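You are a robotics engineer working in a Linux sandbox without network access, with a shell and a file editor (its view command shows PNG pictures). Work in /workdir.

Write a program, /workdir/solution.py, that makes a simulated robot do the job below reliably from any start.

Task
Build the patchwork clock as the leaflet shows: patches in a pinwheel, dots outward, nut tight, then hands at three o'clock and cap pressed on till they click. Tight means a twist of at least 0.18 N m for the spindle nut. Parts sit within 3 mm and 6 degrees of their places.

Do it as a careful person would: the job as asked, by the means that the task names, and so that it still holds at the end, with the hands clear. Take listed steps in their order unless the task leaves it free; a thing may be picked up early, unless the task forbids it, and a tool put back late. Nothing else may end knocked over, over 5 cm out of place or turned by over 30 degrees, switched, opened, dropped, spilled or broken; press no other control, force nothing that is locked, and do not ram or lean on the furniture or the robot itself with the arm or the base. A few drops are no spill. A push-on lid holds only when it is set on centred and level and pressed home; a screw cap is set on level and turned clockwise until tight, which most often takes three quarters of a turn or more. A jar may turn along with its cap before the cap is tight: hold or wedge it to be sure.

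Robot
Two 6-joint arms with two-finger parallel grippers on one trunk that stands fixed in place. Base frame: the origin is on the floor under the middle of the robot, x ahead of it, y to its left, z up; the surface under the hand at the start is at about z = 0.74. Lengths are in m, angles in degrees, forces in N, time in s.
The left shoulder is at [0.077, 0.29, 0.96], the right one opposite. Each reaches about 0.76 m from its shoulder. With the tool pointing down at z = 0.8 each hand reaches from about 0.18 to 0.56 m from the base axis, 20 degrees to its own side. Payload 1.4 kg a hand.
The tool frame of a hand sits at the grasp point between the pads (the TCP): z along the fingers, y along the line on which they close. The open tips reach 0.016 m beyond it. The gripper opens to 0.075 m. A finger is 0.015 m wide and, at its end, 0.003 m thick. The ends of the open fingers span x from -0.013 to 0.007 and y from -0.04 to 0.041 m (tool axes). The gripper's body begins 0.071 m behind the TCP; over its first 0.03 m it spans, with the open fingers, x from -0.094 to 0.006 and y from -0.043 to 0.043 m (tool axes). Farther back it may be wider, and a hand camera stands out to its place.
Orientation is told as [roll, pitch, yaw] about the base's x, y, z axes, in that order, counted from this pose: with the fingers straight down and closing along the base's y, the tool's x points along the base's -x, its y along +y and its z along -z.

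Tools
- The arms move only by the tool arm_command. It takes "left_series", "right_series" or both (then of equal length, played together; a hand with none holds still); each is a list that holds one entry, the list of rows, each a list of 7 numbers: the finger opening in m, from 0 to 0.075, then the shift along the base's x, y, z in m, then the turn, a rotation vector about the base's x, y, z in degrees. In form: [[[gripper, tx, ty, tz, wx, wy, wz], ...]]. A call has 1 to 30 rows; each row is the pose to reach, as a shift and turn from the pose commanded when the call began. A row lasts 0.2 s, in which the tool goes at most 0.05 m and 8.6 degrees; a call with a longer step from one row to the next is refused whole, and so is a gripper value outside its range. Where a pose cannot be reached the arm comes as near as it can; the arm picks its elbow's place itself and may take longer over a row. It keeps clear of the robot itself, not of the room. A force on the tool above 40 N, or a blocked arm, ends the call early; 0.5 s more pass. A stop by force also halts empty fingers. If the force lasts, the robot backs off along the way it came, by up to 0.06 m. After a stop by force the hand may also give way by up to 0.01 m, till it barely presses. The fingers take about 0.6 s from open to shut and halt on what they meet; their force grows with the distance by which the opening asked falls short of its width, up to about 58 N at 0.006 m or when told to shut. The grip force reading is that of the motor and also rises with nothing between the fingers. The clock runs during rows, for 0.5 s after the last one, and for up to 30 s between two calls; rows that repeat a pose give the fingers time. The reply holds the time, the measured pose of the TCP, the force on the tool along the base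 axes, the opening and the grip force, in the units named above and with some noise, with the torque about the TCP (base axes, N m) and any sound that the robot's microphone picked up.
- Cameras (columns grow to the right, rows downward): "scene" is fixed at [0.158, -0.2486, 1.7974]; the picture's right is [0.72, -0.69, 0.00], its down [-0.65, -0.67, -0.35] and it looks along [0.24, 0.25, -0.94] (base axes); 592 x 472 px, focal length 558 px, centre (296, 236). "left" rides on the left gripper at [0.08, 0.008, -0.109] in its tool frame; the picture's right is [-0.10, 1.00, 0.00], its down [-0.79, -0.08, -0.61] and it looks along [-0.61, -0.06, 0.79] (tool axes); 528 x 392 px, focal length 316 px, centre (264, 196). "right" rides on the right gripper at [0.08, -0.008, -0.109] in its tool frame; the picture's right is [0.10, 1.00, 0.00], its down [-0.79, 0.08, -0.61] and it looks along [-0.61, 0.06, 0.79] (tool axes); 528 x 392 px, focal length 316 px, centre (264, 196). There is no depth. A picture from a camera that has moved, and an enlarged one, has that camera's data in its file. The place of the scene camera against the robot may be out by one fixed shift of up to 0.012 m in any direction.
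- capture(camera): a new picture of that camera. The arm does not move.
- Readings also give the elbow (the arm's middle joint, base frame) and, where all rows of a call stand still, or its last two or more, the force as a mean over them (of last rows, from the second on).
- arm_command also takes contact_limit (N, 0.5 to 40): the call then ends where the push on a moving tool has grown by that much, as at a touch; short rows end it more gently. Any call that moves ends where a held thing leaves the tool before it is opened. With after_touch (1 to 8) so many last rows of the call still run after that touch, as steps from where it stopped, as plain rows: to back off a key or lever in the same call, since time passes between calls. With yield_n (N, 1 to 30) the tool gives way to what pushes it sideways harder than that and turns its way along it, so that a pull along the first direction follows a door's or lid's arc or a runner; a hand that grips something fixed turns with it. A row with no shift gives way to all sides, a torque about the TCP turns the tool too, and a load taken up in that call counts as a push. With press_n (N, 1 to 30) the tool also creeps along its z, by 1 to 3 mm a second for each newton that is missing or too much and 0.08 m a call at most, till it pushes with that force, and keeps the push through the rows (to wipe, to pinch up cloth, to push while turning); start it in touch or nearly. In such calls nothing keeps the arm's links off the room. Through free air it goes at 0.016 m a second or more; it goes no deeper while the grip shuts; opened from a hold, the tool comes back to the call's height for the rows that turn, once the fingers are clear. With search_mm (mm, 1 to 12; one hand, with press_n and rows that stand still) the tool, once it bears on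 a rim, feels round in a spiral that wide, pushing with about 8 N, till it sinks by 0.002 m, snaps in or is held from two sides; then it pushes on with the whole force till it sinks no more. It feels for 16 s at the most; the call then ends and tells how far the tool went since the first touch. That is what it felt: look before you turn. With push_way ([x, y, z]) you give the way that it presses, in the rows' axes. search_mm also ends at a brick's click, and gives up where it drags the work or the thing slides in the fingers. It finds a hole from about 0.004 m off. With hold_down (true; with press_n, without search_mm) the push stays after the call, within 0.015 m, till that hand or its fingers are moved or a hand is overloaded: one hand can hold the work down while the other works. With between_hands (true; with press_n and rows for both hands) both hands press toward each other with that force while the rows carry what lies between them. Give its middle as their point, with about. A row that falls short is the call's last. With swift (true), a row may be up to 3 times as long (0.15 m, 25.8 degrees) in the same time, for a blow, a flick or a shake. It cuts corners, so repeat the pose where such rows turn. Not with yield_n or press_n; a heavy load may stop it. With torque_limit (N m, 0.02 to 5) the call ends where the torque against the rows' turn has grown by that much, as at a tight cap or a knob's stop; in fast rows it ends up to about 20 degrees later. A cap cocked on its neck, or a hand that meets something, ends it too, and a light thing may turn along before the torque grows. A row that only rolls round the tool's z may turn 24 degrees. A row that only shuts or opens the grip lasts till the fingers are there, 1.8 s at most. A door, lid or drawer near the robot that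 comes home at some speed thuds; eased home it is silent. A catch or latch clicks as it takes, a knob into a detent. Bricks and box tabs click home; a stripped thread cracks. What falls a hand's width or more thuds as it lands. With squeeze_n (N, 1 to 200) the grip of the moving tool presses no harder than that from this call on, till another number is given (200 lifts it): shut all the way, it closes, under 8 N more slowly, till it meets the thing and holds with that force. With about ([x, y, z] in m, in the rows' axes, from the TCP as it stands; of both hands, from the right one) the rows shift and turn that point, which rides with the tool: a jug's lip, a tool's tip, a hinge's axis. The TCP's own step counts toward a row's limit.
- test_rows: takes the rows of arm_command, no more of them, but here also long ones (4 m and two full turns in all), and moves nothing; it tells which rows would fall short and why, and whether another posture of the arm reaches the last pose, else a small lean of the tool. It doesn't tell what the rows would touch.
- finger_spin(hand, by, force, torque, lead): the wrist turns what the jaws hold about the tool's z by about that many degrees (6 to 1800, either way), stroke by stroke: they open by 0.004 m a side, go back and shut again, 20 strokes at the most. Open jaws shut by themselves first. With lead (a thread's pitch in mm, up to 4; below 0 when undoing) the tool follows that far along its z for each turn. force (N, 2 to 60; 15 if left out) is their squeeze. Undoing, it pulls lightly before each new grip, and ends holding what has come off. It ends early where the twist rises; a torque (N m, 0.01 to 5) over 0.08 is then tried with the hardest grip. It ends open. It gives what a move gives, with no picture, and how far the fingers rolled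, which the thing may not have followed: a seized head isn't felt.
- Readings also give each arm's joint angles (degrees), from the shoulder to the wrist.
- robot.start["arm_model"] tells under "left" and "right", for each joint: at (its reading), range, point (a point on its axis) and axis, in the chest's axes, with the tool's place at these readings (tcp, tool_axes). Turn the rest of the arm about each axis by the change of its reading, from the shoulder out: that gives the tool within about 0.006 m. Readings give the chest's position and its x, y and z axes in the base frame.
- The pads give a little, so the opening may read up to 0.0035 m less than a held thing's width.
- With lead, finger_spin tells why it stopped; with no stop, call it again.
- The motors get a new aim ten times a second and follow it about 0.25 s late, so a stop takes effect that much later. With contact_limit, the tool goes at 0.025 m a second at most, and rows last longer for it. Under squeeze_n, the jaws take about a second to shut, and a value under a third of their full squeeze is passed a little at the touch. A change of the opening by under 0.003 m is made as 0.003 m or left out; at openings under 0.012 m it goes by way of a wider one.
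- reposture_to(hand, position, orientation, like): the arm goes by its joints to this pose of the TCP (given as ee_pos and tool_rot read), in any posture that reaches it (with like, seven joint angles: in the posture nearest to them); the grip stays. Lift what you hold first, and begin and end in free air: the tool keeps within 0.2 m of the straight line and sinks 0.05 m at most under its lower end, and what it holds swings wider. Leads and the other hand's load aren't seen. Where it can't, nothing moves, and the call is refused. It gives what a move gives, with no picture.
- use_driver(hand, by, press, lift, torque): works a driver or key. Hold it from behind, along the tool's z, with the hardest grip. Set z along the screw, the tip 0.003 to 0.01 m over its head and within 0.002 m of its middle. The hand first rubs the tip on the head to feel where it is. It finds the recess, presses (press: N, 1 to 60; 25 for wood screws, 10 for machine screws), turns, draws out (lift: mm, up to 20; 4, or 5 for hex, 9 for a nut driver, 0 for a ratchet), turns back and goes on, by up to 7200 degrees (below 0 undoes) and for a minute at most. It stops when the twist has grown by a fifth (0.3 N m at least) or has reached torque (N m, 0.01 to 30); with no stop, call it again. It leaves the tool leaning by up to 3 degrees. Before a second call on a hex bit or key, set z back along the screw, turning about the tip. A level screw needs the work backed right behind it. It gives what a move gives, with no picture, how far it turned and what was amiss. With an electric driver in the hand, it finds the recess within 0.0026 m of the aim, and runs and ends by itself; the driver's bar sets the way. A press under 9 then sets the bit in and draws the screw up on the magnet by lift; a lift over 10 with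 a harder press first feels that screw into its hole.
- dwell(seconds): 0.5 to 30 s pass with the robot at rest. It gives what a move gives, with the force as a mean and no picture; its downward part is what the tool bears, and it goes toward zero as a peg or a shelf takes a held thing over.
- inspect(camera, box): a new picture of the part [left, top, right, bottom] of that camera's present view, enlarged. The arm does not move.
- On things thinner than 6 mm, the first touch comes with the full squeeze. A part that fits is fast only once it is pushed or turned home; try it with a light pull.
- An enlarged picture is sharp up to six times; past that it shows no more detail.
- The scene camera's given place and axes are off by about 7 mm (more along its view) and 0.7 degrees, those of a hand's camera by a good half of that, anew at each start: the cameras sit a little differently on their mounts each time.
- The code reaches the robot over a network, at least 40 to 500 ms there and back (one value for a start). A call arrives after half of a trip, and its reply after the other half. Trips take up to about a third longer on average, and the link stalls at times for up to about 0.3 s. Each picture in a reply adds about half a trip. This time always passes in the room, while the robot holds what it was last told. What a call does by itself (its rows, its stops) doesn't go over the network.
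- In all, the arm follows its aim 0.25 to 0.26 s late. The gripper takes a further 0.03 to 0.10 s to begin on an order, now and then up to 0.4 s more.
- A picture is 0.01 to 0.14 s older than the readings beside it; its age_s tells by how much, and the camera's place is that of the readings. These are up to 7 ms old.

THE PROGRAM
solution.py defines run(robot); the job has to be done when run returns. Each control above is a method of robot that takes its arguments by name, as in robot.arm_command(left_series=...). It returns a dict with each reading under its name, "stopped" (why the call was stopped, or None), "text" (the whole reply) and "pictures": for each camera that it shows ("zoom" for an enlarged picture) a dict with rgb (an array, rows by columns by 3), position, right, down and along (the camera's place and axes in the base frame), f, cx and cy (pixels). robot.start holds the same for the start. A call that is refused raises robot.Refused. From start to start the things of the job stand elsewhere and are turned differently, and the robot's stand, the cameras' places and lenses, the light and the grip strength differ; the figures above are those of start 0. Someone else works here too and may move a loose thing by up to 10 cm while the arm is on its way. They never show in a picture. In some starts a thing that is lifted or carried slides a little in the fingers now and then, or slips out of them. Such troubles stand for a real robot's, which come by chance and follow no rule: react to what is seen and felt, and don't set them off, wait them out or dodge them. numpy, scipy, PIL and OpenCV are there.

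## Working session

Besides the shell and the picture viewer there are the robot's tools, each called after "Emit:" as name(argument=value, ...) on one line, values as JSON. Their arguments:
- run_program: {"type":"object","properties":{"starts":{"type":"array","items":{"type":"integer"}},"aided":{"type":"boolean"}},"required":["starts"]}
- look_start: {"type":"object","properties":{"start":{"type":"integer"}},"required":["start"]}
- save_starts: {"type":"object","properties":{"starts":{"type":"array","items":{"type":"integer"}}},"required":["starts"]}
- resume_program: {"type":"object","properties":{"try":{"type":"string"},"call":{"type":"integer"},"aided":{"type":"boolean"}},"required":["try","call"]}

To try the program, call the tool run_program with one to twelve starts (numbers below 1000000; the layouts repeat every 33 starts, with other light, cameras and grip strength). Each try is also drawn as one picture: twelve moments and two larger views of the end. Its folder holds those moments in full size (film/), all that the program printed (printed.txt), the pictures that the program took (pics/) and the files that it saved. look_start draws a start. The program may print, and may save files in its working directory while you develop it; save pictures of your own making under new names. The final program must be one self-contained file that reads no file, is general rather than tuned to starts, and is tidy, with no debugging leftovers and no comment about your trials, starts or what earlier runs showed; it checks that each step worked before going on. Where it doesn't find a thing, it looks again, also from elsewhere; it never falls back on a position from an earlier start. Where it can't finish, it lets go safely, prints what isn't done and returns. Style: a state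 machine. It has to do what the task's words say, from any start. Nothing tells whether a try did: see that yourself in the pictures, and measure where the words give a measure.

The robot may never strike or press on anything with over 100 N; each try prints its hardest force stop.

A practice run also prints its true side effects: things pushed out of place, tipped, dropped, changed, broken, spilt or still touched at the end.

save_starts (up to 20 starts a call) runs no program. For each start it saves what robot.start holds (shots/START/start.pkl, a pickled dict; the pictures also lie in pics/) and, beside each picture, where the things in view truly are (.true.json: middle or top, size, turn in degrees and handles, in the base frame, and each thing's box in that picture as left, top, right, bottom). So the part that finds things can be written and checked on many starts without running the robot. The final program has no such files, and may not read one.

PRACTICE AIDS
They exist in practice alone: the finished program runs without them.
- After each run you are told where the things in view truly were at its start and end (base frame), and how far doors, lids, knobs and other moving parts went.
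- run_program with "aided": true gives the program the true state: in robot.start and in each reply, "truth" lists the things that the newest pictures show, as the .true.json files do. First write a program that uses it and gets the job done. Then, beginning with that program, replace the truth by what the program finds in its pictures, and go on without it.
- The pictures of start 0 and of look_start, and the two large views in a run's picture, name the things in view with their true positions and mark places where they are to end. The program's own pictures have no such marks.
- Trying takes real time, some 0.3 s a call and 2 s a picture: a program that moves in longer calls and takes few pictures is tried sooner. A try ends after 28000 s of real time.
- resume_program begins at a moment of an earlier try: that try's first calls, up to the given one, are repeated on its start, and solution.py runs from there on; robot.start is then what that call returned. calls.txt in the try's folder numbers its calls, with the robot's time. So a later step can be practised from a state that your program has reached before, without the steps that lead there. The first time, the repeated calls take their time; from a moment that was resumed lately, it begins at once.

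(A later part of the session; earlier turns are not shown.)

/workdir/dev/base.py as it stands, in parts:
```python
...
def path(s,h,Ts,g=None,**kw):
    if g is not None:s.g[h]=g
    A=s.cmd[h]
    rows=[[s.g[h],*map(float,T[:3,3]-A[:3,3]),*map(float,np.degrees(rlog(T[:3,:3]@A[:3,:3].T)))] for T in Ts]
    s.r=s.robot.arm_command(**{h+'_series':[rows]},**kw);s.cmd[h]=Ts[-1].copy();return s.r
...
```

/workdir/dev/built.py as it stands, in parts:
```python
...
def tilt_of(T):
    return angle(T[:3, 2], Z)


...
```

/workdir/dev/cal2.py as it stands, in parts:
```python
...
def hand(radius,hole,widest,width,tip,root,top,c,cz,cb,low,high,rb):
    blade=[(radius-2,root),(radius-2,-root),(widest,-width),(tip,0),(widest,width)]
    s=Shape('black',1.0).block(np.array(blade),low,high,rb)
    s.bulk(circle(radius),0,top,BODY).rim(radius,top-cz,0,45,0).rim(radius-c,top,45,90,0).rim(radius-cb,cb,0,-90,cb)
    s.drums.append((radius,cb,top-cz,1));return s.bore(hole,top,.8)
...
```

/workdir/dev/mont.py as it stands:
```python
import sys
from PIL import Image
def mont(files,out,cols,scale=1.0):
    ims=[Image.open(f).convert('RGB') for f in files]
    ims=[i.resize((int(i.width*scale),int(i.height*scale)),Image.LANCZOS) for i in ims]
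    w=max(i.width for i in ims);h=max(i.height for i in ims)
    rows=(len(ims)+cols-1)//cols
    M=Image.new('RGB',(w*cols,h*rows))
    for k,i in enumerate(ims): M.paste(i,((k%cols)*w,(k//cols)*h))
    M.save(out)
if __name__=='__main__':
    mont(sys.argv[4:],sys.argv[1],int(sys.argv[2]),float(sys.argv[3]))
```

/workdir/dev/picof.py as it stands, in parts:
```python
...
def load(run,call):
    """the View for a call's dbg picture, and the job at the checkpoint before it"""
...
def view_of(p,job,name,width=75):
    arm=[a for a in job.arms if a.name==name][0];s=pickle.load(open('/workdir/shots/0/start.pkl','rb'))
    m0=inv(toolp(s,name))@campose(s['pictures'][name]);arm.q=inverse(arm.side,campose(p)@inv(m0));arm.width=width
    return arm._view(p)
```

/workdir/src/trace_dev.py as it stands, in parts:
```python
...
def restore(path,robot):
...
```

Emit:
run_program(starts=[36,69,56,89,54,61], aided=true)

```text
start 36: the program ran to its end; ended at 704 s after 582 calls; force stops 0; side effects: none; picture: runs/031_start36/film.png
truly, at the start (base frame, m): clock board middle [0.504, 0.044, 0.782], turned -99.0 degrees; clock patch middle [0.415, 0.215, 0.758], turned 0.0 degrees; clock patch middle [0.415, 0.315, 0.758], turned -90.0 degrees; clock patch middle [0.561, 0.211, 0.758], turned -113.0 degrees; clock patch middle [0.496, 0.34, 0.758], turned -106.0 degrees; hour strip middle [0.566, -0.09, 0.753], turned 48.0 degrees; hour strip middle [0.55, -0.152, 0.753], turned -90.0 degrees; hour strip middle [0.55, -0.208, 0.753], turned -90.0 degrees; hour strip middle [0.576, -0.257, 0.753], turned -97.0 degrees; centre square middle [0.475, -0.134, 0.755], turned -40.0 degrees; spindle nut middle [0.46, -0.18, 0.75], turned 180.0 degrees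; hour hand middle [0.416, -0.108, 0.754], turned 45.0 degrees; minute hand middle [0.355, -0.235, 0.745], turned 93.0 degrees; spindle cap middle [0.46, -0.25, 0.752], turned 180.0 degrees; patch board middle [0.465, 0.265, 0.743], turned -90.0 degrees; clock parts board middle [0.48, -0.18, 0.746], turned -90.0 degrees
truly, at the end (base frame, m): clock board middle [0.503, 0.045, 0.782], turned -99.0 degrees; clock patch middle [0.423, 0.219, 0.758], turned -7.0 degrees; clock patch middle [0.415, 0.315, 0.758], turned -90.0 degrees; clock patch middle [0.561, 0.211, 0.758], turned -113.0 degrees; clock patch middle [0.496, 0.34, 0.758], turned -106.0 degrees; hour strip middle [0.566, -0.09, 0.753], turned 48.0 degrees; hour strip middle [0.55, -0.152, 0.753], turned -90.0 degrees; hour strip middle [0.55, -0.208, 0.753], turned -90.0 degrees; hour strip middle [0.576, -0.257, 0.753], turned -97.0 degrees; centre square middle [0.475, -0.134, 0.755], turned -40.0 degrees; spindle nut middle [0.46, -0.18, 0.75], turned 180.0 degrees; hour hand middle [0.488, 0.028, 0.803], turned -99.0 degrees; minute hand middle [0.521, 0.042, 0.813], turned -100.0 degrees; spindle cap middle [0.46, -0.25, 0.752], turned 180.0 degrees; patch board middle [0.465, 0.265, 0.743], turned -90.0 degrees; clock parts board middle [0.48, -0.18, 0.746], turned -90.0 degrees
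While in state 'pick': the right arm does not get to where it should
Not done: centre square, strip 1, strip 2, strip 3, strip 4, red patch, teal patch, yellow patch, blue patch, nut, cap.

start 69: the program ran to its end; ended at 1494 s after 895 calls; force stops 0; side effects: none; picture: runs/031_start69/film.png
truly, at the start (base frame, m): clock board middle [0.504, 0.044, 0.782], turned -99.0 degrees; clock patch middle [0.415, 0.215, 0.758], turned 0.0 degrees; clock patch middle [0.415, 0.315, 0.758], turned -90.0 degrees; clock patch middle [0.561, 0.211, 0.758], turned -113.0 degrees; clock patch middle [0.496, 0.34, 0.758], turned -106.0 degrees; hour strip middle [0.566, -0.09, 0.753], turned 48.0 degrees; hour strip middle [0.55, -0.152, 0.753], turned -90.0 degrees; hour strip middle [0.55, -0.208, 0.753], turned -90.0 degrees; hour strip middle [0.576, -0.257, 0.753], turned -97.0 degrees; centre square middle [0.475, -0.134, 0.755], turned -40.0 degrees; spindle nut middle [0.46, -0.18, 0.75], turned 180.0 degrees; hour hand middle [0.416, -0.108, 0.754], turned 45.0 degrees; minute hand middle [0.355, -0.235, 0.745], turned 93.0 degrees; spindle cap middle [0.46, -0.25, 0.752], turned 180.0 degrees; patch board middle [0.465, 0.265, 0.743], turned -90.0 degrees; clock parts board middle [0.48, -0.18, 0.746], turned -90.0 degrees
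truly, at the end (base frame, m): clock board middle [0.503, 0.044, 0.782], turned -99.0 degrees; clock patch middle [0.415, 0.215, 0.758], turned 0.0 degrees; clock patch middle [0.415, 0.315, 0.758], turned -90.0 degrees; clock patch middle [0.561, 0.211, 0.758], turned -113.0 degrees; clock patch middle [0.496, 0.34, 0.758], turned -106.0 degrees; hour strip middle [0.568, -0.09, 0.753], turned 48.0 degrees; hour strip middle [0.552, -0.151, 0.753], turned -90.0 degrees; hour strip middle [0.551, -0.207, 0.753], turned -90.0 degrees; hour strip middle [0.577, -0.257, 0.753], turned -97.0 degrees; centre square middle [0.477, -0.133, 0.755], turned -40.0 degrees; spindle nut middle [0.461, -0.179, 0.75], turned 180.0 degrees; hour hand middle [0.489, 0.028, 0.803], turned -98.0 degrees; minute hand middle [0.355, -0.235, 0.745], turned 93.0 degrees; clock parts board middle [0.481, -0.179, 0.746], turned -90.0 degrees; clock leaflet middle [0.776, -0.055, 0.873], turned -82.0 degrees
While in state 'pick': the right arm does not get to where it should
While in state 'pick': the right arm does not get to where it should
While in state 'pick': the right arm does not get to where it should
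While in state 'pick': the minute hand is not where it was
While in state 'pick': the minute hand is not where it was
While in state 'pick': the minute hand is not in the fingers
While in state 'pick': the minute hand is not where it was
While in state 'pick': a straight move is out of reach

start 56: the program ran to its end; ended at 661 s after 469 calls; force stops 0; side effects: none; picture: runs/031_start56/film.png
truly, at the start (base frame, m): clock board middle [0.389, 0.048, 0.782], turned -95.0 degrees; clock patch middle [0.397, 0.199, 0.758], turned -129.0 degrees; clock patch middle [0.334, 0.293, 0.752], turned 127.0 degrees; clock patch middle [0.498, 0.216, 0.758], turned -19.0 degrees; clock patch middle [0.529, 0.347, 0.758], turned 136.0 degrees; hour strip middle [0.578, -0.108, 0.753], turned -24.0 degrees; hour strip middle [0.504, -0.142, 0.753], turned -82.0 degrees; hour strip middle [0.528, -0.195, 0.753], turned -69.0 degrees; hour strip middle [0.576, -0.261, 0.753], turned -20.0 degrees; centre square middle [0.444, -0.09, 0.755], turned -41.0 degrees; spindle nut middle [0.442, -0.183, 0.75], turned 5.0 degrees; hour hand middle [0.385, -0.114, 0.757], turned -90.0 degrees; minute hand middle [0.355, -0.226, 0.745], turned -106.0 degrees; spindle cap middle [0.436, -0.282, 0.752], turned 114.0 degrees; patch board middle [0.469, 0.265, 0.743], turned -88.0 degrees; clock parts board middle [0.48, -0.18, 0.746], turned -90.0 degrees
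truly, at the end (base frame, m): clock board middle [0.389, 0.047, 0.782], turned -95.0 degrees; clock patch middle [0.397, 0.199, 0.758], turned -129.0 degrees; clock patch middle [0.334, 0.293, 0.752], turned 127.0 degrees; clock patch middle [0.498, 0.216, 0.758], turned -19.0 degrees; clock patch middle [0.529, 0.347, 0.758], turned 136.0 degrees; hour strip middle [0.578, -0.108, 0.753], turned -24.0 degrees; hour strip middle [0.504, -0.142, 0.753], turned -82.0 degrees; hour strip middle [0.528, -0.195, 0.753], turned -69.0 degrees; hour strip middle [0.576, -0.261, 0.753], turned -20.0 degrees; centre square middle [0.444, -0.09, 0.755], turned -41.0 degrees; spindle nut middle [0.442, -0.183, 0.75], turned 5.0 degrees; hour hand middle [0.375, 0.03, 0.803], turned -95.0 degrees; minute hand middle [0.407, 0.046, 0.813], turned -94.0 degrees; spindle cap middle [0.436, -0.282, 0.752], turned 114.0 degrees; patch board middle [0.469, 0.265, 0.743], turned -88.0 degrees; clock parts board middle [0.48, -0.18, 0.746], turned -90.0 degrees
Not done: centre square, strip 1, strip 2, strip 3, strip 4, red patch, teal patch, yellow patch, blue patch, nut, cap.

start 89: the program ran to its end; ended at 525 s after 443 calls; force stops 0; side effects: none; picture: runs/031_start89/film.png
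truly, at the start (base frame, m): clock board middle [0.389, 0.048, 0.782], turned -95.0 degrees; clock patch middle [0.397, 0.199, 0.758], turned -129.0 degrees; clock patch middle [0.334, 0.293, 0.752], turned 127.0 degrees; clock patch middle [0.498, 0.216, 0.758], turned -19.0 degrees; clock patch middle [0.529, 0.347, 0.758], turned 136.0 degrees; hour strip middle [0.578, -0.108, 0.753], turned -24.0 degrees; hour strip middle [0.504, -0.142, 0.753], turned -82.0 degrees; hour strip middle [0.528, -0.195, 0.753], turned -69.0 degrees; hour strip middle [0.576, -0.261, 0.753], turned -20.0 degrees; centre square middle [0.444, -0.09, 0.755], turned -41.0 degrees; spindle nut middle [0.442, -0.183, 0.75], turned 5.0 degrees; hour hand middle [0.385, -0.114, 0.757], turned -90.0 degrees; minute hand middle [0.355, -0.226, 0.745], turned -106.0 degrees; clock parts board middle [0.48, -0.18, 0.746], turned -90.0 degrees; patch board middle [0.469, 0.265, 0.743], turned -88.0 degrees
truly, at the end (base frame, m): clock board middle [0.45, 0.053, 0.782], turned -96.0 degrees; clock patch middle [0.397, 0.199, 0.758], turned -129.0 degrees; clock patch middle [0.334, 0.293, 0.752], turned 127.0 degrees; clock patch middle [0.498, 0.216, 0.758], turned -19.0 degrees; clock patch middle [0.529, 0.347, 0.758], turned 136.0 degrees; hour strip middle [0.578, -0.108, 0.753], turned -24.0 degrees; hour strip middle [0.504, -0.142, 0.753], turned -82.0 degrees; hour strip middle [0.528, -0.195, 0.753], turned -69.0 degrees; hour strip middle [0.576, -0.261, 0.753], turned -20.0 degrees; centre square middle [0.444, -0.09, 0.755], turned -41.0 degrees; spindle nut middle [0.442, -0.183, 0.75], turned 5.0 degrees; hour hand middle [0.436, 0.036, 0.803], turned -95.0 degrees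; minute hand middle [0.468, 0.052, 0.813], turned -95.0 degrees; spindle cap middle [0.436, -0.282, 0.752], turned 114.0 degrees; patch board middle [0.469, 0.265, 0.743], turned -88.0 degrees; clock parts board middle [0.48, -0.18, 0.746], turned -90.0 degrees
While in state 'calibrate': the views of the clock do not agree
While in state 'pick': the minute hand is not in the fingers
Not done: centre square, strip 1, strip 2, strip 3, strip 4, red patch, teal patch, yellow patch, blue patch, nut, cap.

start 54: the program ran to its end; ended at 412 s after 289 calls; force stops 0; side effects: none; picture: runs/031_start54/film.png
truly, at the start (base frame, m): clock board middle [0.444, 0.05, 0.782], turned -88.0 degrees; clock patch middle [0.387, 0.227, 0.758], turned -75.0 degrees; clock patch middle [0.385, 0.321, 0.758], turned -62.0 degrees; clock patch middle [0.557, 0.195, 0.758], turned -171.0 degrees; clock patch middle [0.499, 0.36, 0.758], turned -53.0 degrees; hour strip middle [0.477, -0.081, 0.753], turned -165.0 degrees; hour strip middle [0.55, -0.152, 0.753], turned -90.0 degrees; hour strip middle [0.589, -0.072, 0.753], turned -158.0 degrees; hour strip middle [0.483, -0.286, 0.753], turned -81.0 degrees; centre square middle [0.423, -0.084, 0.755], turned 16.0 degrees; spindle nut middle [0.46, -0.18, 0.75], turned 180.0 degrees; hour hand middle [0.352, -0.094, 0.744], turned 79.0 degrees; minute hand middle [0.349, -0.216, 0.752], turned 89.0 degrees; spindle cap middle [0.436, -0.218, 0.752], turned -50.0 degrees; clock parts board middle [0.48, -0.18, 0.746], turned -90.0 degrees; patch board middle [0.465, 0.265, 0.743], turned -90.0 degrees
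truly, at the end (base frame, m): clock board middle [0.443, 0.049, 0.782], turned -88.0 degrees; clock patch middle [0.387, 0.227, 0.758], turned -75.0 degrees; clock patch middle [0.385, 0.321, 0.758], turned -62.0 degrees; clock patch middle [0.557, 0.195, 0.758], turned -171.0 degrees; clock patch middle [0.499, 0.36, 0.758], turned -53.0 degrees; hour strip middle [0.477, -0.081, 0.753], turned -165.0 degrees; hour strip middle [0.55, -0.152, 0.753], turned -90.0 degrees; hour strip middle [0.589, -0.072, 0.753], turned -158.0 degrees; hour strip middle [0.483, -0.286, 0.753], turned -81.0 degrees; centre square middle [0.423, -0.084, 0.755], turned 16.0 degrees; spindle nut middle [0.46, -0.18, 0.75], turned 180.0 degrees; hour hand middle [0.432, 0.03, 0.803], turned -88.0 degrees; minute hand middle [0.461, 0.05, 0.813], turned -88.0 degrees; spindle cap middle [0.436, -0.218, 0.752], turned -50.0 degrees; patch board middle [0.465, 0.265, 0.743], turned -90.0 degrees; clock parts board middle [0.48, -0.18, 0.746], turned -90.0 degrees
Not done: centre square, strip 1, strip 2, strip 3, strip 4, red patch, teal patch, yellow patch, blue patch, nut, cap.

start 61: the program ran to its end; ended at 693 s after 448 calls; force stops 0; side effects: none; picture: runs/031_start61/film.png
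truly, at the start (base frame, m): clock board middle [0.507, 0.1, 0.782], turned -90.0 degrees; clock patch middle [0.472, 0.297, 0.758], turned -169.0 degrees; clock patch middle [0.48, 0.441, 0.755], turned -120.0 degrees; clock patch middle [0.631, 0.244, 0.755], turned -118.0 degrees; clock patch middle [0.603, 0.353, 0.758], turned -111.0 degrees; hour strip middle [0.561, -0.023, 0.753], turned 140.0 degrees; hour strip middle [0.6, -0.102, 0.753], turned -90.0 degrees; hour strip middle [0.6, -0.158, 0.753], turned -90.0 degrees; hour strip middle [0.6, -0.214, 0.753], turned -90.0 degrees; centre square middle [0.46, -0.027, 0.755], turned -155.0 degrees; spindle nut middle [0.513, -0.157, 0.75], turned -94.0 degrees; hour hand middle [0.412, -0.094, 0.75], turned -81.0 degrees; minute hand middle [0.298, -0.209, 0.744], turned -175.0 degrees; spindle cap middle [0.521, -0.234, 0.752], turned -170.0 degrees; clock parts board middle [0.53, -0.13, 0.746], turned -90.0 degrees; patch board middle [0.515, 0.322, 0.743], turned -90.0 degrees
truly, at the end (base frame, m): clock board middle [0.572, 0.102, 0.782], turned -93.0 degrees; clock patch middle [0.472, 0.297, 0.758], turned -169.0 degrees; clock patch middle [0.48, 0.441, 0.755], turned -120.0 degrees; clock patch middle [0.631, 0.244, 0.755], turned -118.0 degrees; clock patch middle [0.603, 0.353, 0.758], turned -111.0 degrees; hour strip middle [0.561, -0.023, 0.753], turned 140.0 degrees; hour strip middle [0.6, -0.102, 0.753], turned -90.0 degrees; hour strip middle [0.6, -0.158, 0.753], turned -90.0 degrees; hour strip middle [0.6, -0.214, 0.753], turned -90.0 degrees; centre square middle [0.46, -0.027, 0.755], turned -155.0 degrees; spindle nut middle [0.513, -0.157, 0.75], turned -94.0 degrees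; hour hand middle [0.56, 0.084, 0.803], turned -92.0 degrees; minute hand middle [0.59, 0.101, 0.813], turned -93.0 degrees; spindle cap middle [0.521, -0.234, 0.752], turned -170.0 degrees; patch board middle [0.515, 0.322, 0.743], turned -90.0 degrees; clock parts board middle [0.53, -0.13, 0.746], turned -90.0 degrees
While in state 'calibrate': the views of the clock do not agree
Not done: centre square, strip 1, strip 2, strip 3, strip 4, red patch, teal patch, yellow patch, blue patch, nut, cap.
```

```bash
cd /workdir; grep -nE "PART|TROUBLE|plan |approach [0-9]|identify minute.* 0\.[5-9][0-9] \[|righting|staging|seating|set down" runs/031_start69/trace.txt | cut -d: -f2- | cut -c1-200 | tail -50
```

```text
[566] STATE plan t 886.40 cpu 263.97
[566] plan right 6.04 open 25.05 [-3.4  11.08  4.43] q [  17.97   23.17  125.12   30.69  -13.48 -100.85] pitch -166.52
[572] approach 0.73 [ 0.    0.   -1.59 -7.96 -3.93 -4.96] [ -6.2   -8.97 -15.99   0.     0.     0.  ] 0.00
[603] TROUBLE the right arm does not get to where it should
[604] PART minute hand 5
[675] identify minute hand False 0.69 0.38 1.00 0.58 [ 353.59 -203.98  742.06] 103.17
[676] identify minute hand False 0.67 0.37 1.00 0.57 [ 355.21 -204.06  739.62] 102.78
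[676] identify minute hand True 0.67 0.37 1.00 0.52 [ 355.21 -204.06  739.62] 102.78
[681] identify minute hand True 0.69 0.38 0.87 0.53 [ 355.71 -204.14  738.85] 144.32
[681] STATE plan t 1063.90 cpu 330.57
[681] plan right 8.11 open 25.00 [-8.82 11.63  3.93] q [ 42.61  41.65 114.09  33.19 -32.71  43.82] pitch 25.46
[684] approach 0.68 [ 0.    0.   14.   30.61 12.    7.82] [ -6.29  -1.23 -18.04   0.     0.     0.  ] 0.00
[685] PART minute hand 6
[685] STATE plan t 1084.50 cpu 331.32
[685] plan right 7.16 open 25.00 [-0.5   9.95  4.5 ] q [  2.65  23.76 130.39  23.51  41.85  96.  ] pitch 96.79
[688] approach 0.57 [ 0.    0.   14.   -0.85 10.97 -7.9 ] [  7.42   1.52 -11.88   0.     0.     0.  ] 0.00
[689] PART minute hand 7
[689] STATE plan t 1093.00 cpu 331.77
[689] plan right 7.33 open 25.00 [-5.06 10.24  4.5 ] q [   9.74   24.17  119.93   39.83    0.67 -100.76] pitch -50.15
[693] approach 0.51 [ 0.    0.    2.55  1.86 -4.56  1.2 ] [ 3.8   0.96 -5.39  0.    0.    0.  ] 0.00
[695] TROUBLE the minute hand is not where it was
[696] PART minute hand 8
[765] identify minute hand False 0.68 0.39 1.00 0.59 [ 354.17 -204.21  741.55] 103.09
[765] identify minute hand True 0.68 0.39 1.00 0.54 [ 354.17 -204.21  741.55] 103.09
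[766] identify minute hand False 0.67 0.37 1.00 0.57 [ 355.42 -204.25  739.63] 102.77
[766] identify minute hand True 0.67 0.37 1.00 0.52 [ 355.42 -204.25  739.63] 102.77
[771] STATE plan t 1225.40 cpu 396.36
[771] plan left 9.30 open 25.00 [-5.46 12.64  3.93] q [-61.68  58.56  70.27  14.48  -3.07 -30.03] pitch -10.30
[777] approach 0.49 [ 0.    0.    5.5   3.47 -5.27 -2.37] [ 7.09  0.94 -9.43  0.    0.    0.  ] 0.13
[780] TROUBLE the minute hand is not where it was
[781] PART minute hand 9
[789] identify minute hand False 0.83 0.83 1.00 0.83 [ 349.87 -207.13  742.91] 89.63
[789] identify minute hand True 0.83 0.83 1.00 0.78 [ 349.87 -207.13  742.91] 89.63
[789] STATE plan t 1277.10 cpu 401.59
[789] plan right 12.77 open 19.06 [ 4.89 12.73  4.57] q [  0.24  29.02 129.6   22.08  45.67  94.09] pitch 45.93
[792] approach 0.58 [ 0.    0.    0.   -2.11  2.12 -2.8 ] [ 5.63  0.71 10.83  0.    0.    0.  ] 3.89
[800] TROUBLE the minute hand is not in the fingers
[802] PART minute hand 10
[872] identify minute hand False 0.61 0.67 1.00 0.61 [ 350.57 -203.8   747.59] 89.68
[877] STATE plan t 1441.60 cpu 485.66
[877] plan right 14.24 open 19.05 [ 4.86 12.73  4.56] q [  0.62  29.16 129.64  21.4   46.21  93.36] pitch 46.43
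[880] approach 0.63 [ 0.    0.    0.   -2.32  0.2  -3.16] [ 6.27  1.82 10.62  0.    0.    0.  ] 4.33
[882] TROUBLE the minute hand is not where it was
[883] PART minute hand 11
[888] identify minute hand False 0.84 0.83 1.00 0.84 [ 349.52 -207.02  743.31] 89.80
[888] identify minute hand True 0.84 0.83 1.00 0.79 [ 349.52 -207.02  743.31] 89.80
[888] STATE plan t 1473.00 cpu 490.94
[888] plan left 14.81 open 25.03 [-3.57 13.58  4.55] q [-59.24  71.99  41.07  41.33 -12.21 -27.92] pitch 26.18
[894] approach 0.74 [ 0.    0.    4.05  5.94 -0.72 -0.13] [ 2.08 -1.11  0.25  0.    0.    0.  ] 0.55
[894] TROUBLE a straight move is out of reach
```

```bash
cd /workdir; grep -nE "PART|TROUBLE|plan |approach [0-9]|identify minute.* 0\.[5-9][0-9] \[|righting|staging|seating|set down" runs/031_start69/trace.txt | cut -d: -f2- | cut -c1-200 | head -24;  cd dev; python3 - <<'E'
import glob,os
from mont import mont
import re
tr=open('../runs/031_start69/trace.txt').read()
calls=[int(m) for m in re.findall(r'\[(\d+)\] approach ',tr)][1:]
F=sorted(glob.glob('../runs/031_start69/dbg/*minute*'))
sel=[]
for c in calls:
    sel.append([f for f in F if int(os.path.basename(f)[:4])<=c][-1])
for c in (675,789,872): sel.append([f for f in F if int(os.path.basename(f)[:4])<=c][-1])
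mont(sel,'m1.png',4,0.75);print(len(sel))
E
```

```text
[173] PART hour hand 1
[173] STATE plan t 244.10 cpu 70.61
[173] plan right 4.18 open 33.88 [-0.23  0.13 17.89] q [22.43 52.43 79.37 53.12 10.81 -8.32] pitch 6.00
[176] approach 0.82 [ 0.    0.   -0.08  0.08 -0.06 -0.14] [-1.24  1.05 -1.19  0.    0.    0.  ] 0.36
[187] seating none
[187] staging right 0.74 open 33.92 [280.   0. 740.]
[191] set down [ 1.65  0.83  0.97  0.42 -0.39 -0.45] [-1.6 -2.3  4. ]
[193] PART hour hand 2
[193] STATE plan t 299.50 cpu 73.03
[193] plan left 0.71 open 33.80 [ 0.25 -0.07 17.89] q [-55.13  40.78 101.28  30.21  -2.42 -23.04] pitch 6.00
[198] approach 0.87 [ 0.   -0.    0.    0.    0.   -0.13] [ 1.65 -6.68  1.72 -0.93  0.3  -0.  ] 0.00
[211] seating left 0.70 open 33.88 [ 0.  0. 29.]
[253] PART minute hand 1
[334] identify minute hand False 0.70 0.40 1.00 0.60 [ 356.3  -204.24  738.53] 102.87
[335] identify minute hand False 0.68 0.37 1.00 0.57 [ 356.24 -204.22  738.72] 102.64
[335] identify minute hand True 0.68 0.37 1.00 0.52 [ 356.24 -204.22  738.72] 102.64
[340] STATE plan t 519.40 cpu 143.77
[340] plan right 11.77 open 15.00 [-5.52 10.58  4.5 ] q [ 37.19  31.38 125.65  18.44 -20.86  54.43] pitch 50.82
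[343] approach 0.72 [ 0.    0.    8.04  3.95 -4.   -2.27] [ -6.98  -0.6  -15.57   0.     0.     0.  ] 0.38
[376] TROUBLE the right arm does not get to where it should
[377] PART minute hand 2
[444] identify minute hand False 0.59 0.61 1.00 0.59 [ 350.09 -204.15  748.51] 89.67
[449] STATE plan t 692.60 cpu 204.38
[449] plan right 10.95 open 19.05 [ 1.21 13.58  4.58] q [ 15.99  23.55 129.75  19.4   19.04  76.02] pitch 19.64
15
```

View /workdir/dev/m1.png

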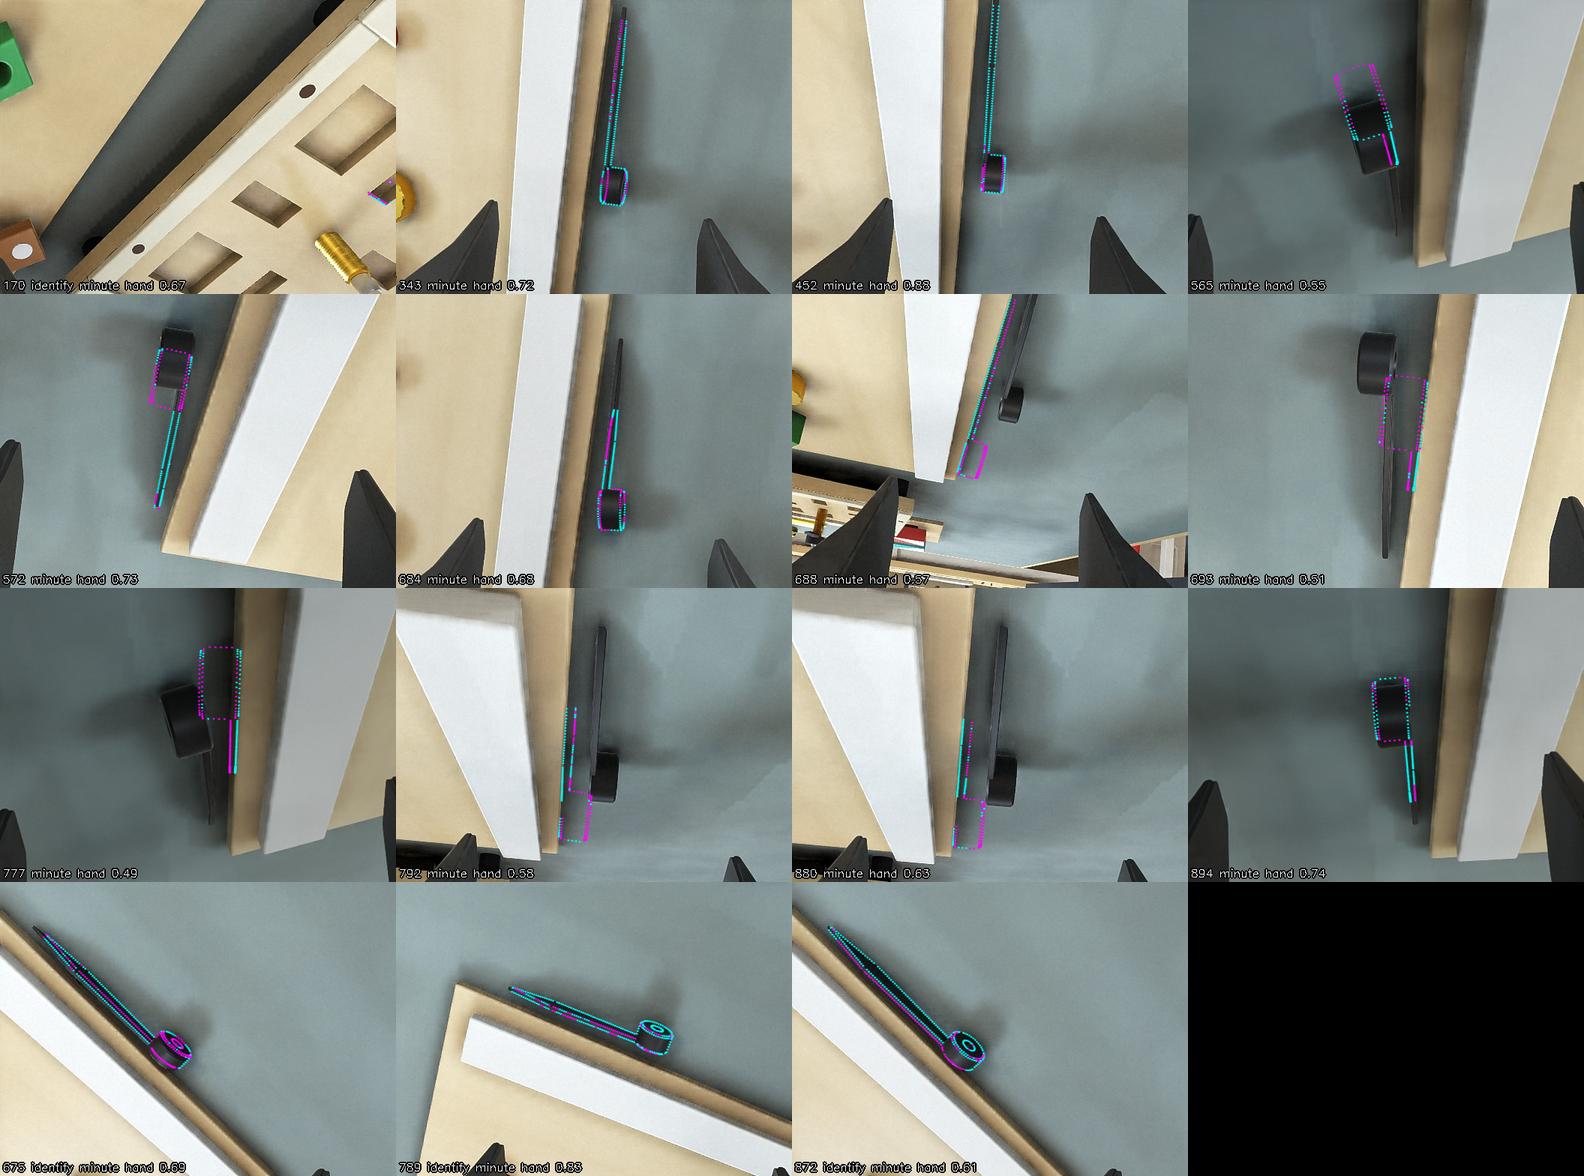

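```bash
cd /workdir; cat src/d_arm.py | sed -n 60,300p
```

```text
    points, axes, _ = linkage(side, q)
    return np.c_[np.cross(axes, point - points) * DEG, axes].T


def camera_pose(picture):
    u, _, v = np.linalg.svd(np.array([picture["right"], picture["down"], picture["along"]]).T)
    return pose(u @ v, np.array(picture["position"]) * 1000)


class Arm:
    """One arm, steered joint by joint so that each joint's friction can be allowed for."""

    def __init__(self, robot, name):
        self.robot, self.name, self.side = robot, name, 1 if name == "left" else -1
        self.friction, self.breakaway = FRICTION.copy(), BREAKAWAY.copy()
        self.offsets, self.boost, self.bracing = np.zeros(6), np.zeros(6), {-1: 0.0, 0: 0.0, 1: 0.0}
        self.opening, self.clicked = WIDE_OPEN, False
        self._read(robot.start)
        self.aim, self.first_picture = self.q, robot.start["pictures"][name]
        self.mount = inv(self.tool) @ camera_pose(self.first_picture)
        self.rest = inverse(self.side, pose(DOWN, (250, 400 * self.side, 970)))

    def _read(self, reply):
        def reading(key):
            return np.array(reply[f"{self.name}_{key}"], float)

        roll, pitch, yaw = reading("tool_rot")
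        T = pose(rz(yaw) @ ry(pitch) @ rx(roll) @ DOWN, reading("ee_pos") * 1000)
        q = (np.delete(reading("joint angles"), 2) - (0, 0, 0, 0, 90, 0)) * (-self.side, 1, 1, 1, self.side, self.side)
        J = jacobian(self.side, q, T[:3, 3])
        self.q = q + np.linalg.solve(J.T @ J + 4 * np.eye(6), J.T @ step_between(forward(self.side, q), T))
        self.width, self.twist = 1000 * float(reading("grip_width")), reading("ft_torque")[2]
        self.force, self.torque = reading("ft_force"), reading("ft_torque")  #DEV
        self.clicked |= any(sound in str(reply.get("heard")) for sound in ("snap", "click"))
        heard(self, reply)  #DEV

    @property
    def tool(self):
        return self.tool_at(self.q)

    @property
    def camera(self):
        return self.tool @ self.mount

    def tool_at(self, q):
        return forward(self.side, q + self.offsets)

    def joints_for(self, T):
        q = inverse(self.side, T)
        if q is None or (q - self.offsets < LOWEST).any() or (q - self.offsets > HIGHEST).any():
            return None
        return q - self.offsets

    def jacobian(self, point):
        return jacobian(self.side, self.q + self.offsets, point)

    def lead_for(self, point, force, q):
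        """How far the joints' aims must lead at some angles to push a point down with a force."""
        return -force / 1000 / DEG * jacobian(self.side, q + self.offsets, point)[2] / STIFFNESS

    def drag(self, direction):
        return np.where(direction > 0, *self.friction) * np.clip(direction / 0.03, -1, 1)

    def synchronise(self):
        """Aims the arm at where it stands, so that the aim is known."""
        T = forward(self.side, self.q)
        R = T[:3, :3] @ DOWN
        angles = [math.atan2(R[2, 1], R[2, 2]) / DEG, -math.asin(R[2, 0]) / DEG, math.atan2(R[1, 0], R[0, 0]) / DEG]
        self.aim = self.q
        self._read(self.robot.reposture_to(hand=self.name, position=(T[:3, 3] / 1000).tolist(), orientation=angles))

    def spaced(self, start, targets, pace=44.0, turn_pace=7.8):
        """The targets, with rows put between them so that none is too long."""
        rows = []
        for target in targets:
            step = np.abs(target - start).max() / 15
            for q in (start, target):
                speed = jacobian(self.side, q, forward(self.side, q)[:3, 3]) @ (target - start)
                step = max(step, norm(speed[:3]) / pace, norm(speed[3:]) / turn_pace)
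            rows += list(np.linspace(start, target, int(step) + 2)[1:])
            start = target
        return rows

    def play(self, aims, **options):
        """Aims the joints at each of the given angles in turn, a row each."""
        aims = self.spaced(self.aim, np.clip(aims, LOWEST - 3, HIGHEST + 3))
        while aims:
            start, rows = forward(self.side, self.aim), []
            while aims and len(rows) < 30 and not (rows and norm(rows[-1][4:]) > 165):
                self.aim = aims.pop(0)
                step = step_between(start, forward(self.side, self.aim))
                rows.append([self.opening / 1000, *(step[:3] / 1000).tolist(), *step[3:].tolist()])
            reply = self.robot.arm_command(**{f"{self.name}_series": [rows]}, **options)
            self._read(reply)
            if reply["stopped"] or "out of reach" in reply["text"]:
                self.synchronise()
                aims = self.spaced(self.aim, aims)
            if reply["stopped"]:
                raise Stopped(f"the {self.name} arm was stopped: {reply['stopped']}")

    def sinking(self, point):
        """How a point that rides with the tool moves for each millimetre that the shoulder alone lowers it."""
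        way = self.jacobian(point)[:3, 1]
        return way / -way[2]

    def sink(self, point, depth, force):
        """Lowers a point from the shoulder by a depth, pushes with a force and eases off; tells how far it sank."""
        before, shoulder, rate = self.q, np.eye(6)[1], self.jacobian(point)[2]
        start, lead = before + self.drag(shoulder), self.lead_for(point, force, before)
        end = start - shoulder * depth / rate[1]
        self.play([*np.linspace(start, end, 3), *np.linspace(end, end + lead, 4 + int(force / 6))[1:], end + lead])
        note("  sank", depth, force, self.q - before, self.jacobian(point)[:3] @ (self.q - before), self.force)  #DEV
        self.play([self.q])
        return rate @ (before - self.q)

    def circling(self, point, step, count):
        """Joint angles that take the tool clockwise round and down a thread through a point, as far as it can go."""
        path, tool = [], shifted(self.tool, -point)
        for turned in step * np.arange(1, count + 1):
            q = self.joints_for(pose(rz(-turned), point - Z * THREAD_LEAD * turned / 360) @ tool)
            if q is None or (q < LOWEST + 4).any():
                break
            path.append(q)
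        return path

    def bear_along(self, path, point, force, **options):
        """Moves through joint angles while pushing a point down; the push stays."""
        steps = np.diff(path, axis=0, prepend=[self.q])
        aims = [q + self.drag(step) + self.lead_for(point, force, q) for q, step in zip(path, steps)]
        self.play(aims + aims[-1:], **options)

    def glide(self, targets, pace=30.0, free=True):
        """Moves through joint targets with a lead against friction, which moves in free air refine."""
        path = np.array(self.spaced(self.q, targets, pace, 6.5))
        steps = np.diff(path, axis=0, prepend=[self.q])
        aims = [q + self.drag(step) for q, step in zip(path, steps)]
        q0 = self.q  #DEV
        self.play([self.q + 0.7 * self.drag(steps[0])] + aims + [aims[-1], path[-1]])
        moved("glide", self, q0, path, self.friction.copy(), free)  #DEV
        if free:
            for joint in np.flatnonzero(np.abs(steps[-3:].sum(0)) * (np.abs(steps[-1]) > 0.1) > 1):
                way = int(steps[-1, joint] < 0)
                self.friction[way, joint] += 0.25 * np.clip((path[-1] - self.q)[joint] * (1 - 2 * way), -0.6, 0.6)
            self.friction = np.clip(self.friction, 0.4 * FRICTION, 1.8 * FRICTION)

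    def line_to(self, T, pace=12.0, free=True):
        start = self.tool
        step = step_between(start, T)
        shares = np.linspace(0, 1, int(max(norm(step[:3]) / pace, norm(step[3:]) / 6)) + 2)[1:]
        path = [inverse(self.side, stepped(start, step * share)) for share in shares]
        if any(q is None for q in path):
            raise Trouble("a straight move is out of reach")
        self.glide([q - self.offsets for q in path], pace * 1.2, free)

    def nudge(self, change, free=True):
        """Moves joints by less than their dead bands, with a pulse of one row."""
        start, sign = self.q, np.sign(change) * (np.abs(change) > 0.025)
        boost = np.maximum(self.boost * sign, 0) * (not free)
        pulse = sign * (np.where(sign > 0, *self.breakaway) + boost + np.abs(change) / PULSE_GAIN)
        # A jerk of the shoulder shakes a stretched elbow loose, unless that is braced against it.
        pulse[2] += self.bracing[sign[1]]
        self.play([start, start + pulse, start + change])
        if not sign[2]:
            self.bracing[sign[1]] = np.clip(pulse[2] - 0.4 * np.clip(self.q[2] - start[2], -1.2, 1.2), -1, 1)
        self.boost = sign * np.minimum(boost + 0.3, 1.2) * ((self.q - start) * sign < 0.3 * np.abs(change))
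        moved("nudge", self, start, change, self.breakaway.copy(), free)  #DEV
        if free:
            for joint in np.flatnonzero(sign):
                short = (start + change - self.q)[joint] * sign[joint] / PULSE_GAIN[joint]
                self.breakaway[int(sign[joint] < 0), joint] += 0.5 * np.clip(short, -0.6, 0.6)
            self.breakaway = np.clip(self.breakaway, 0.5 * BREAKAWAY, 1.9 * BREAKAWAY)

    def correct(self, point, error, tolerance, free=True):
        """Moves a point that rides with the tool by a small step, with the finest joints that will do."""
        if norm(error[:3]) > 10 or norm(error[3:]) > 5:
            self.line_to(stepped(pose(p=point), error) @ shifted(self.tool, -point), 8, free)
            return
        J, wanted = self.jacobian(point) / tolerance[:, None], error / tolerance
        for joints in ([3, 4], [3, 4, 5], [0, 3, 4, 5], [1, 3, 4], [1, 3, 4, 5], [0, 1, 3, 4, 5], list(range(6))):
            change, A = np.zeros(6), J[:, joints]
            change[joints] = np.linalg.solve(A.T @ A + 0.01 * np.eye(len(joints)), A.T @ wanted)
            if np.abs(J @ change - wanted).max() < 0.85:
                break
        if np.abs(change).max() > 1.5:
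            self.glide([self.q + change], 8, free)
        else:
            self.nudge(change, free)

    def open_to(self, opening):
        self.opening = min(opening, WIDE_OPEN)
        self.play([self.q] * 3)

    def grip(self, squeeze):
        self.opening, self.clicked = 0.0, False
        self.play([self.q] * 7, squeeze_n=squeeze)

    def _view(self, picture):
        return View(picture, self.camera, gripper_hulls(self.width, inv(self.mount)))

    def shows(self, points):
        return self._view(self.first_picture).shows(points)

    def look(self):
        return self._view(self.robot.capture(camera=self.name)["pictures"][self.name])

    def zoom(self, points, margin):
        """An enlarged picture that holds some points of the room and a margin round them."""
        full, points = self.first_picture, apply(inv(self.camera), points)
        centre = np.array([full["cx"], full["cy"]])
        pixels = full["f"] * points[:, :2] / np.maximum(points[:, 2:], 1) + centre
        half = np.ptp(pixels, axis=0) / 2 + margin * full["f"] / max(points[:, 2].mean(), 1)
        half = centre * np.clip((half / centre).max(), 1 / 6, 1)
        middle = np.clip((pixels.min(0) + pixels.max(0)) / 2, half, 2 * centre - half)
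        box = [round(value) for value in (*(middle - half), *(middle + half))]
        return self._view(self.robot.inspect(camera=self.name, box=box)["pictures"]["zoom"])


def fit_offsets(arms, sightings):
    """Sets the joint offsets and camera tilts with which all sightings of the clock agree; gives the misfit."""
    tips = pose(p=15 * Z)

    def settings(x, arm):
        own = x[4:].reshape(2, 9)[arms.index(arm)]
        return own[:6], tips @ pose(turn(own[6:])) @ inv(tips) @ arm.mount

    def residuals(x):
        clock, rows = pose(rz(x[3]), x[:3] + CLOCK_FLOOR * Z), []
        for arm, q, T in sightings:
            offsets, mount = settings(x, arm)
            rows += list(step_between(clock, forward(arm.side, q + offsets) @ mount @ T) * (1, 1, 1, 4, 4, 4))
        return np.r_[rows, x[2] / 0.3, x[4:] / np.tile([2] * 6 + [0.4] * 3, 2)]

    if any(sum(seen is arm for seen, _, _ in sightings) < 2 for arm in arms):
        raise Trouble("too few views of the clock")
    arm, q, T = sightings[0]
    first = arm.tool_at(q) @ arm.mount @ T
    result = least_squares(residuals, np.r_[first[:2, 3], 0, yaw_of(first), np.zeros(18)], loss="soft_l1", f_scale=2)
    for arm in arms:
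        arm.offsets, arm.mount = settings(result.x, arm)
    note("offsets", result.x, result.fun[:6 * len(sightings)].reshape(-1, 6).std(0))  #DEV
    return np.abs(result.fun[:6 * len(sightings)]).max()
```

```bash
cd /workdir/dev; cat > eo1.py <<'E'
from picof import *
out=[]
for run in ('031_start69','031_start36','031_start56','031_start89','031_start54'):
    d='../runs/'+run
    F=sorted(glob.glob(d+'/dbg/*_minute-hand.jpg'));calls=[int(os.path.basename(f)[:4]) for f in F]
    cks=sorted(glob.glob(d+'/ck/*.pkl'))
    for ck in cks:
        n,st=os.path.basename(ck)[:-4].split('_',1);n=int(n)
        if st not in('approach','pick'): continue
        job,_=restore(ck,None)
        if job.part.name!='minute hand' or tilt_of(job.part.T)<52: continue
        nxt=min(int(os.path.basename(c)[:4]) for c in cks+['9999'] if int(os.path.basename(c)[:4])>n)
        cs=[c for c in calls if n<c<=nxt]
        for c in (cs[:1] if st=='approach' else cs[:1]+cs[-3:-2]):
            p,_=load(run,c);v=view_of(p,job,job.choice.arm.name,75 if st=='approach' else job.choice.opening)
            out.append((run,c,st,v,job.part.T if st=='approach' else job.sighted))
pickle.dump(out,open('eo1.pkl','wb'));print([(o[0][9:],o[1],o[2],round(tilt_of(o[4]))) for o in out])
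E
python3 eo1.py
```

```text
[('69', 343, 'approach', 103), ('69', 345, 'pick', 107), ('69', 371, 'pick', 107), ('69', 452, 'approach', 90), ('69', 454, 'pick', 90), ('69', 484, 'pick', 90), ('69', 565, 'approach', 103), ('69', 572, 'approach', 91), ('69', 574, 'pick', 94), ('69', 598, 'pick', 94), ('69', 684, 'approach', 103), ('69', 688, 'approach', 94), ('69', 693, 'approach', 83), ('69', 695, 'pick', 88), ('69', 777, 'approach', 103), ('69', 779, 'pick', 109), ('69', 792, 'approach', 90), ('69', 794, 'pick', 87), ('69', 794, 'pick', 87), ('69', 880, 'approach', 90), ('69', 882, 'pick', 89), ('69', 894, 'approach', 90), ('36', 303, 'approach', 103), ('36', 305, 'pick', 106), ('36', 331, 'pick', 106), ('36', 405, 'approach', 90), ('36', 407, 'pick', 90), ('36', 431, 'pick', 90), ('36', 451, 'approach', 173), ('36', 453, 'pick', 173), ('36', 469, 'pick', 173), ('36', 491, 'approach', 175), ('36', 493, 'pick', 173), ('36', 501, 'pick', 173), ('56', 235, 'approach', 90), ('56', 240, 'approach', 93), ('56', 244, 'approach', 91), ('56', 246, 'pick', 91), ('56', 252, 'pick', 91), ('56', 287, 'approach', 91), ('56', 289, 'pick', 90), ('56', 301, 'pick', 90), ('56', 329, 'approach', 172), ('56', 331, 'pick', 172), ('56', 337, 'pick', 172), ('56', 371, 'approach', 173), ('56', 374, 'pick', 173), ('56', 380, 'pick', 173), ('89', 318, 'approach', 91), ('89', 323, 'approach', 91), ('89', 325, 'pick', 92), ('89', 333, 'pick', 92), ('89', 355, 'approach', 91), ('89', 357, 'pick', 91), ('89', 361, 'pick', 91)]
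```

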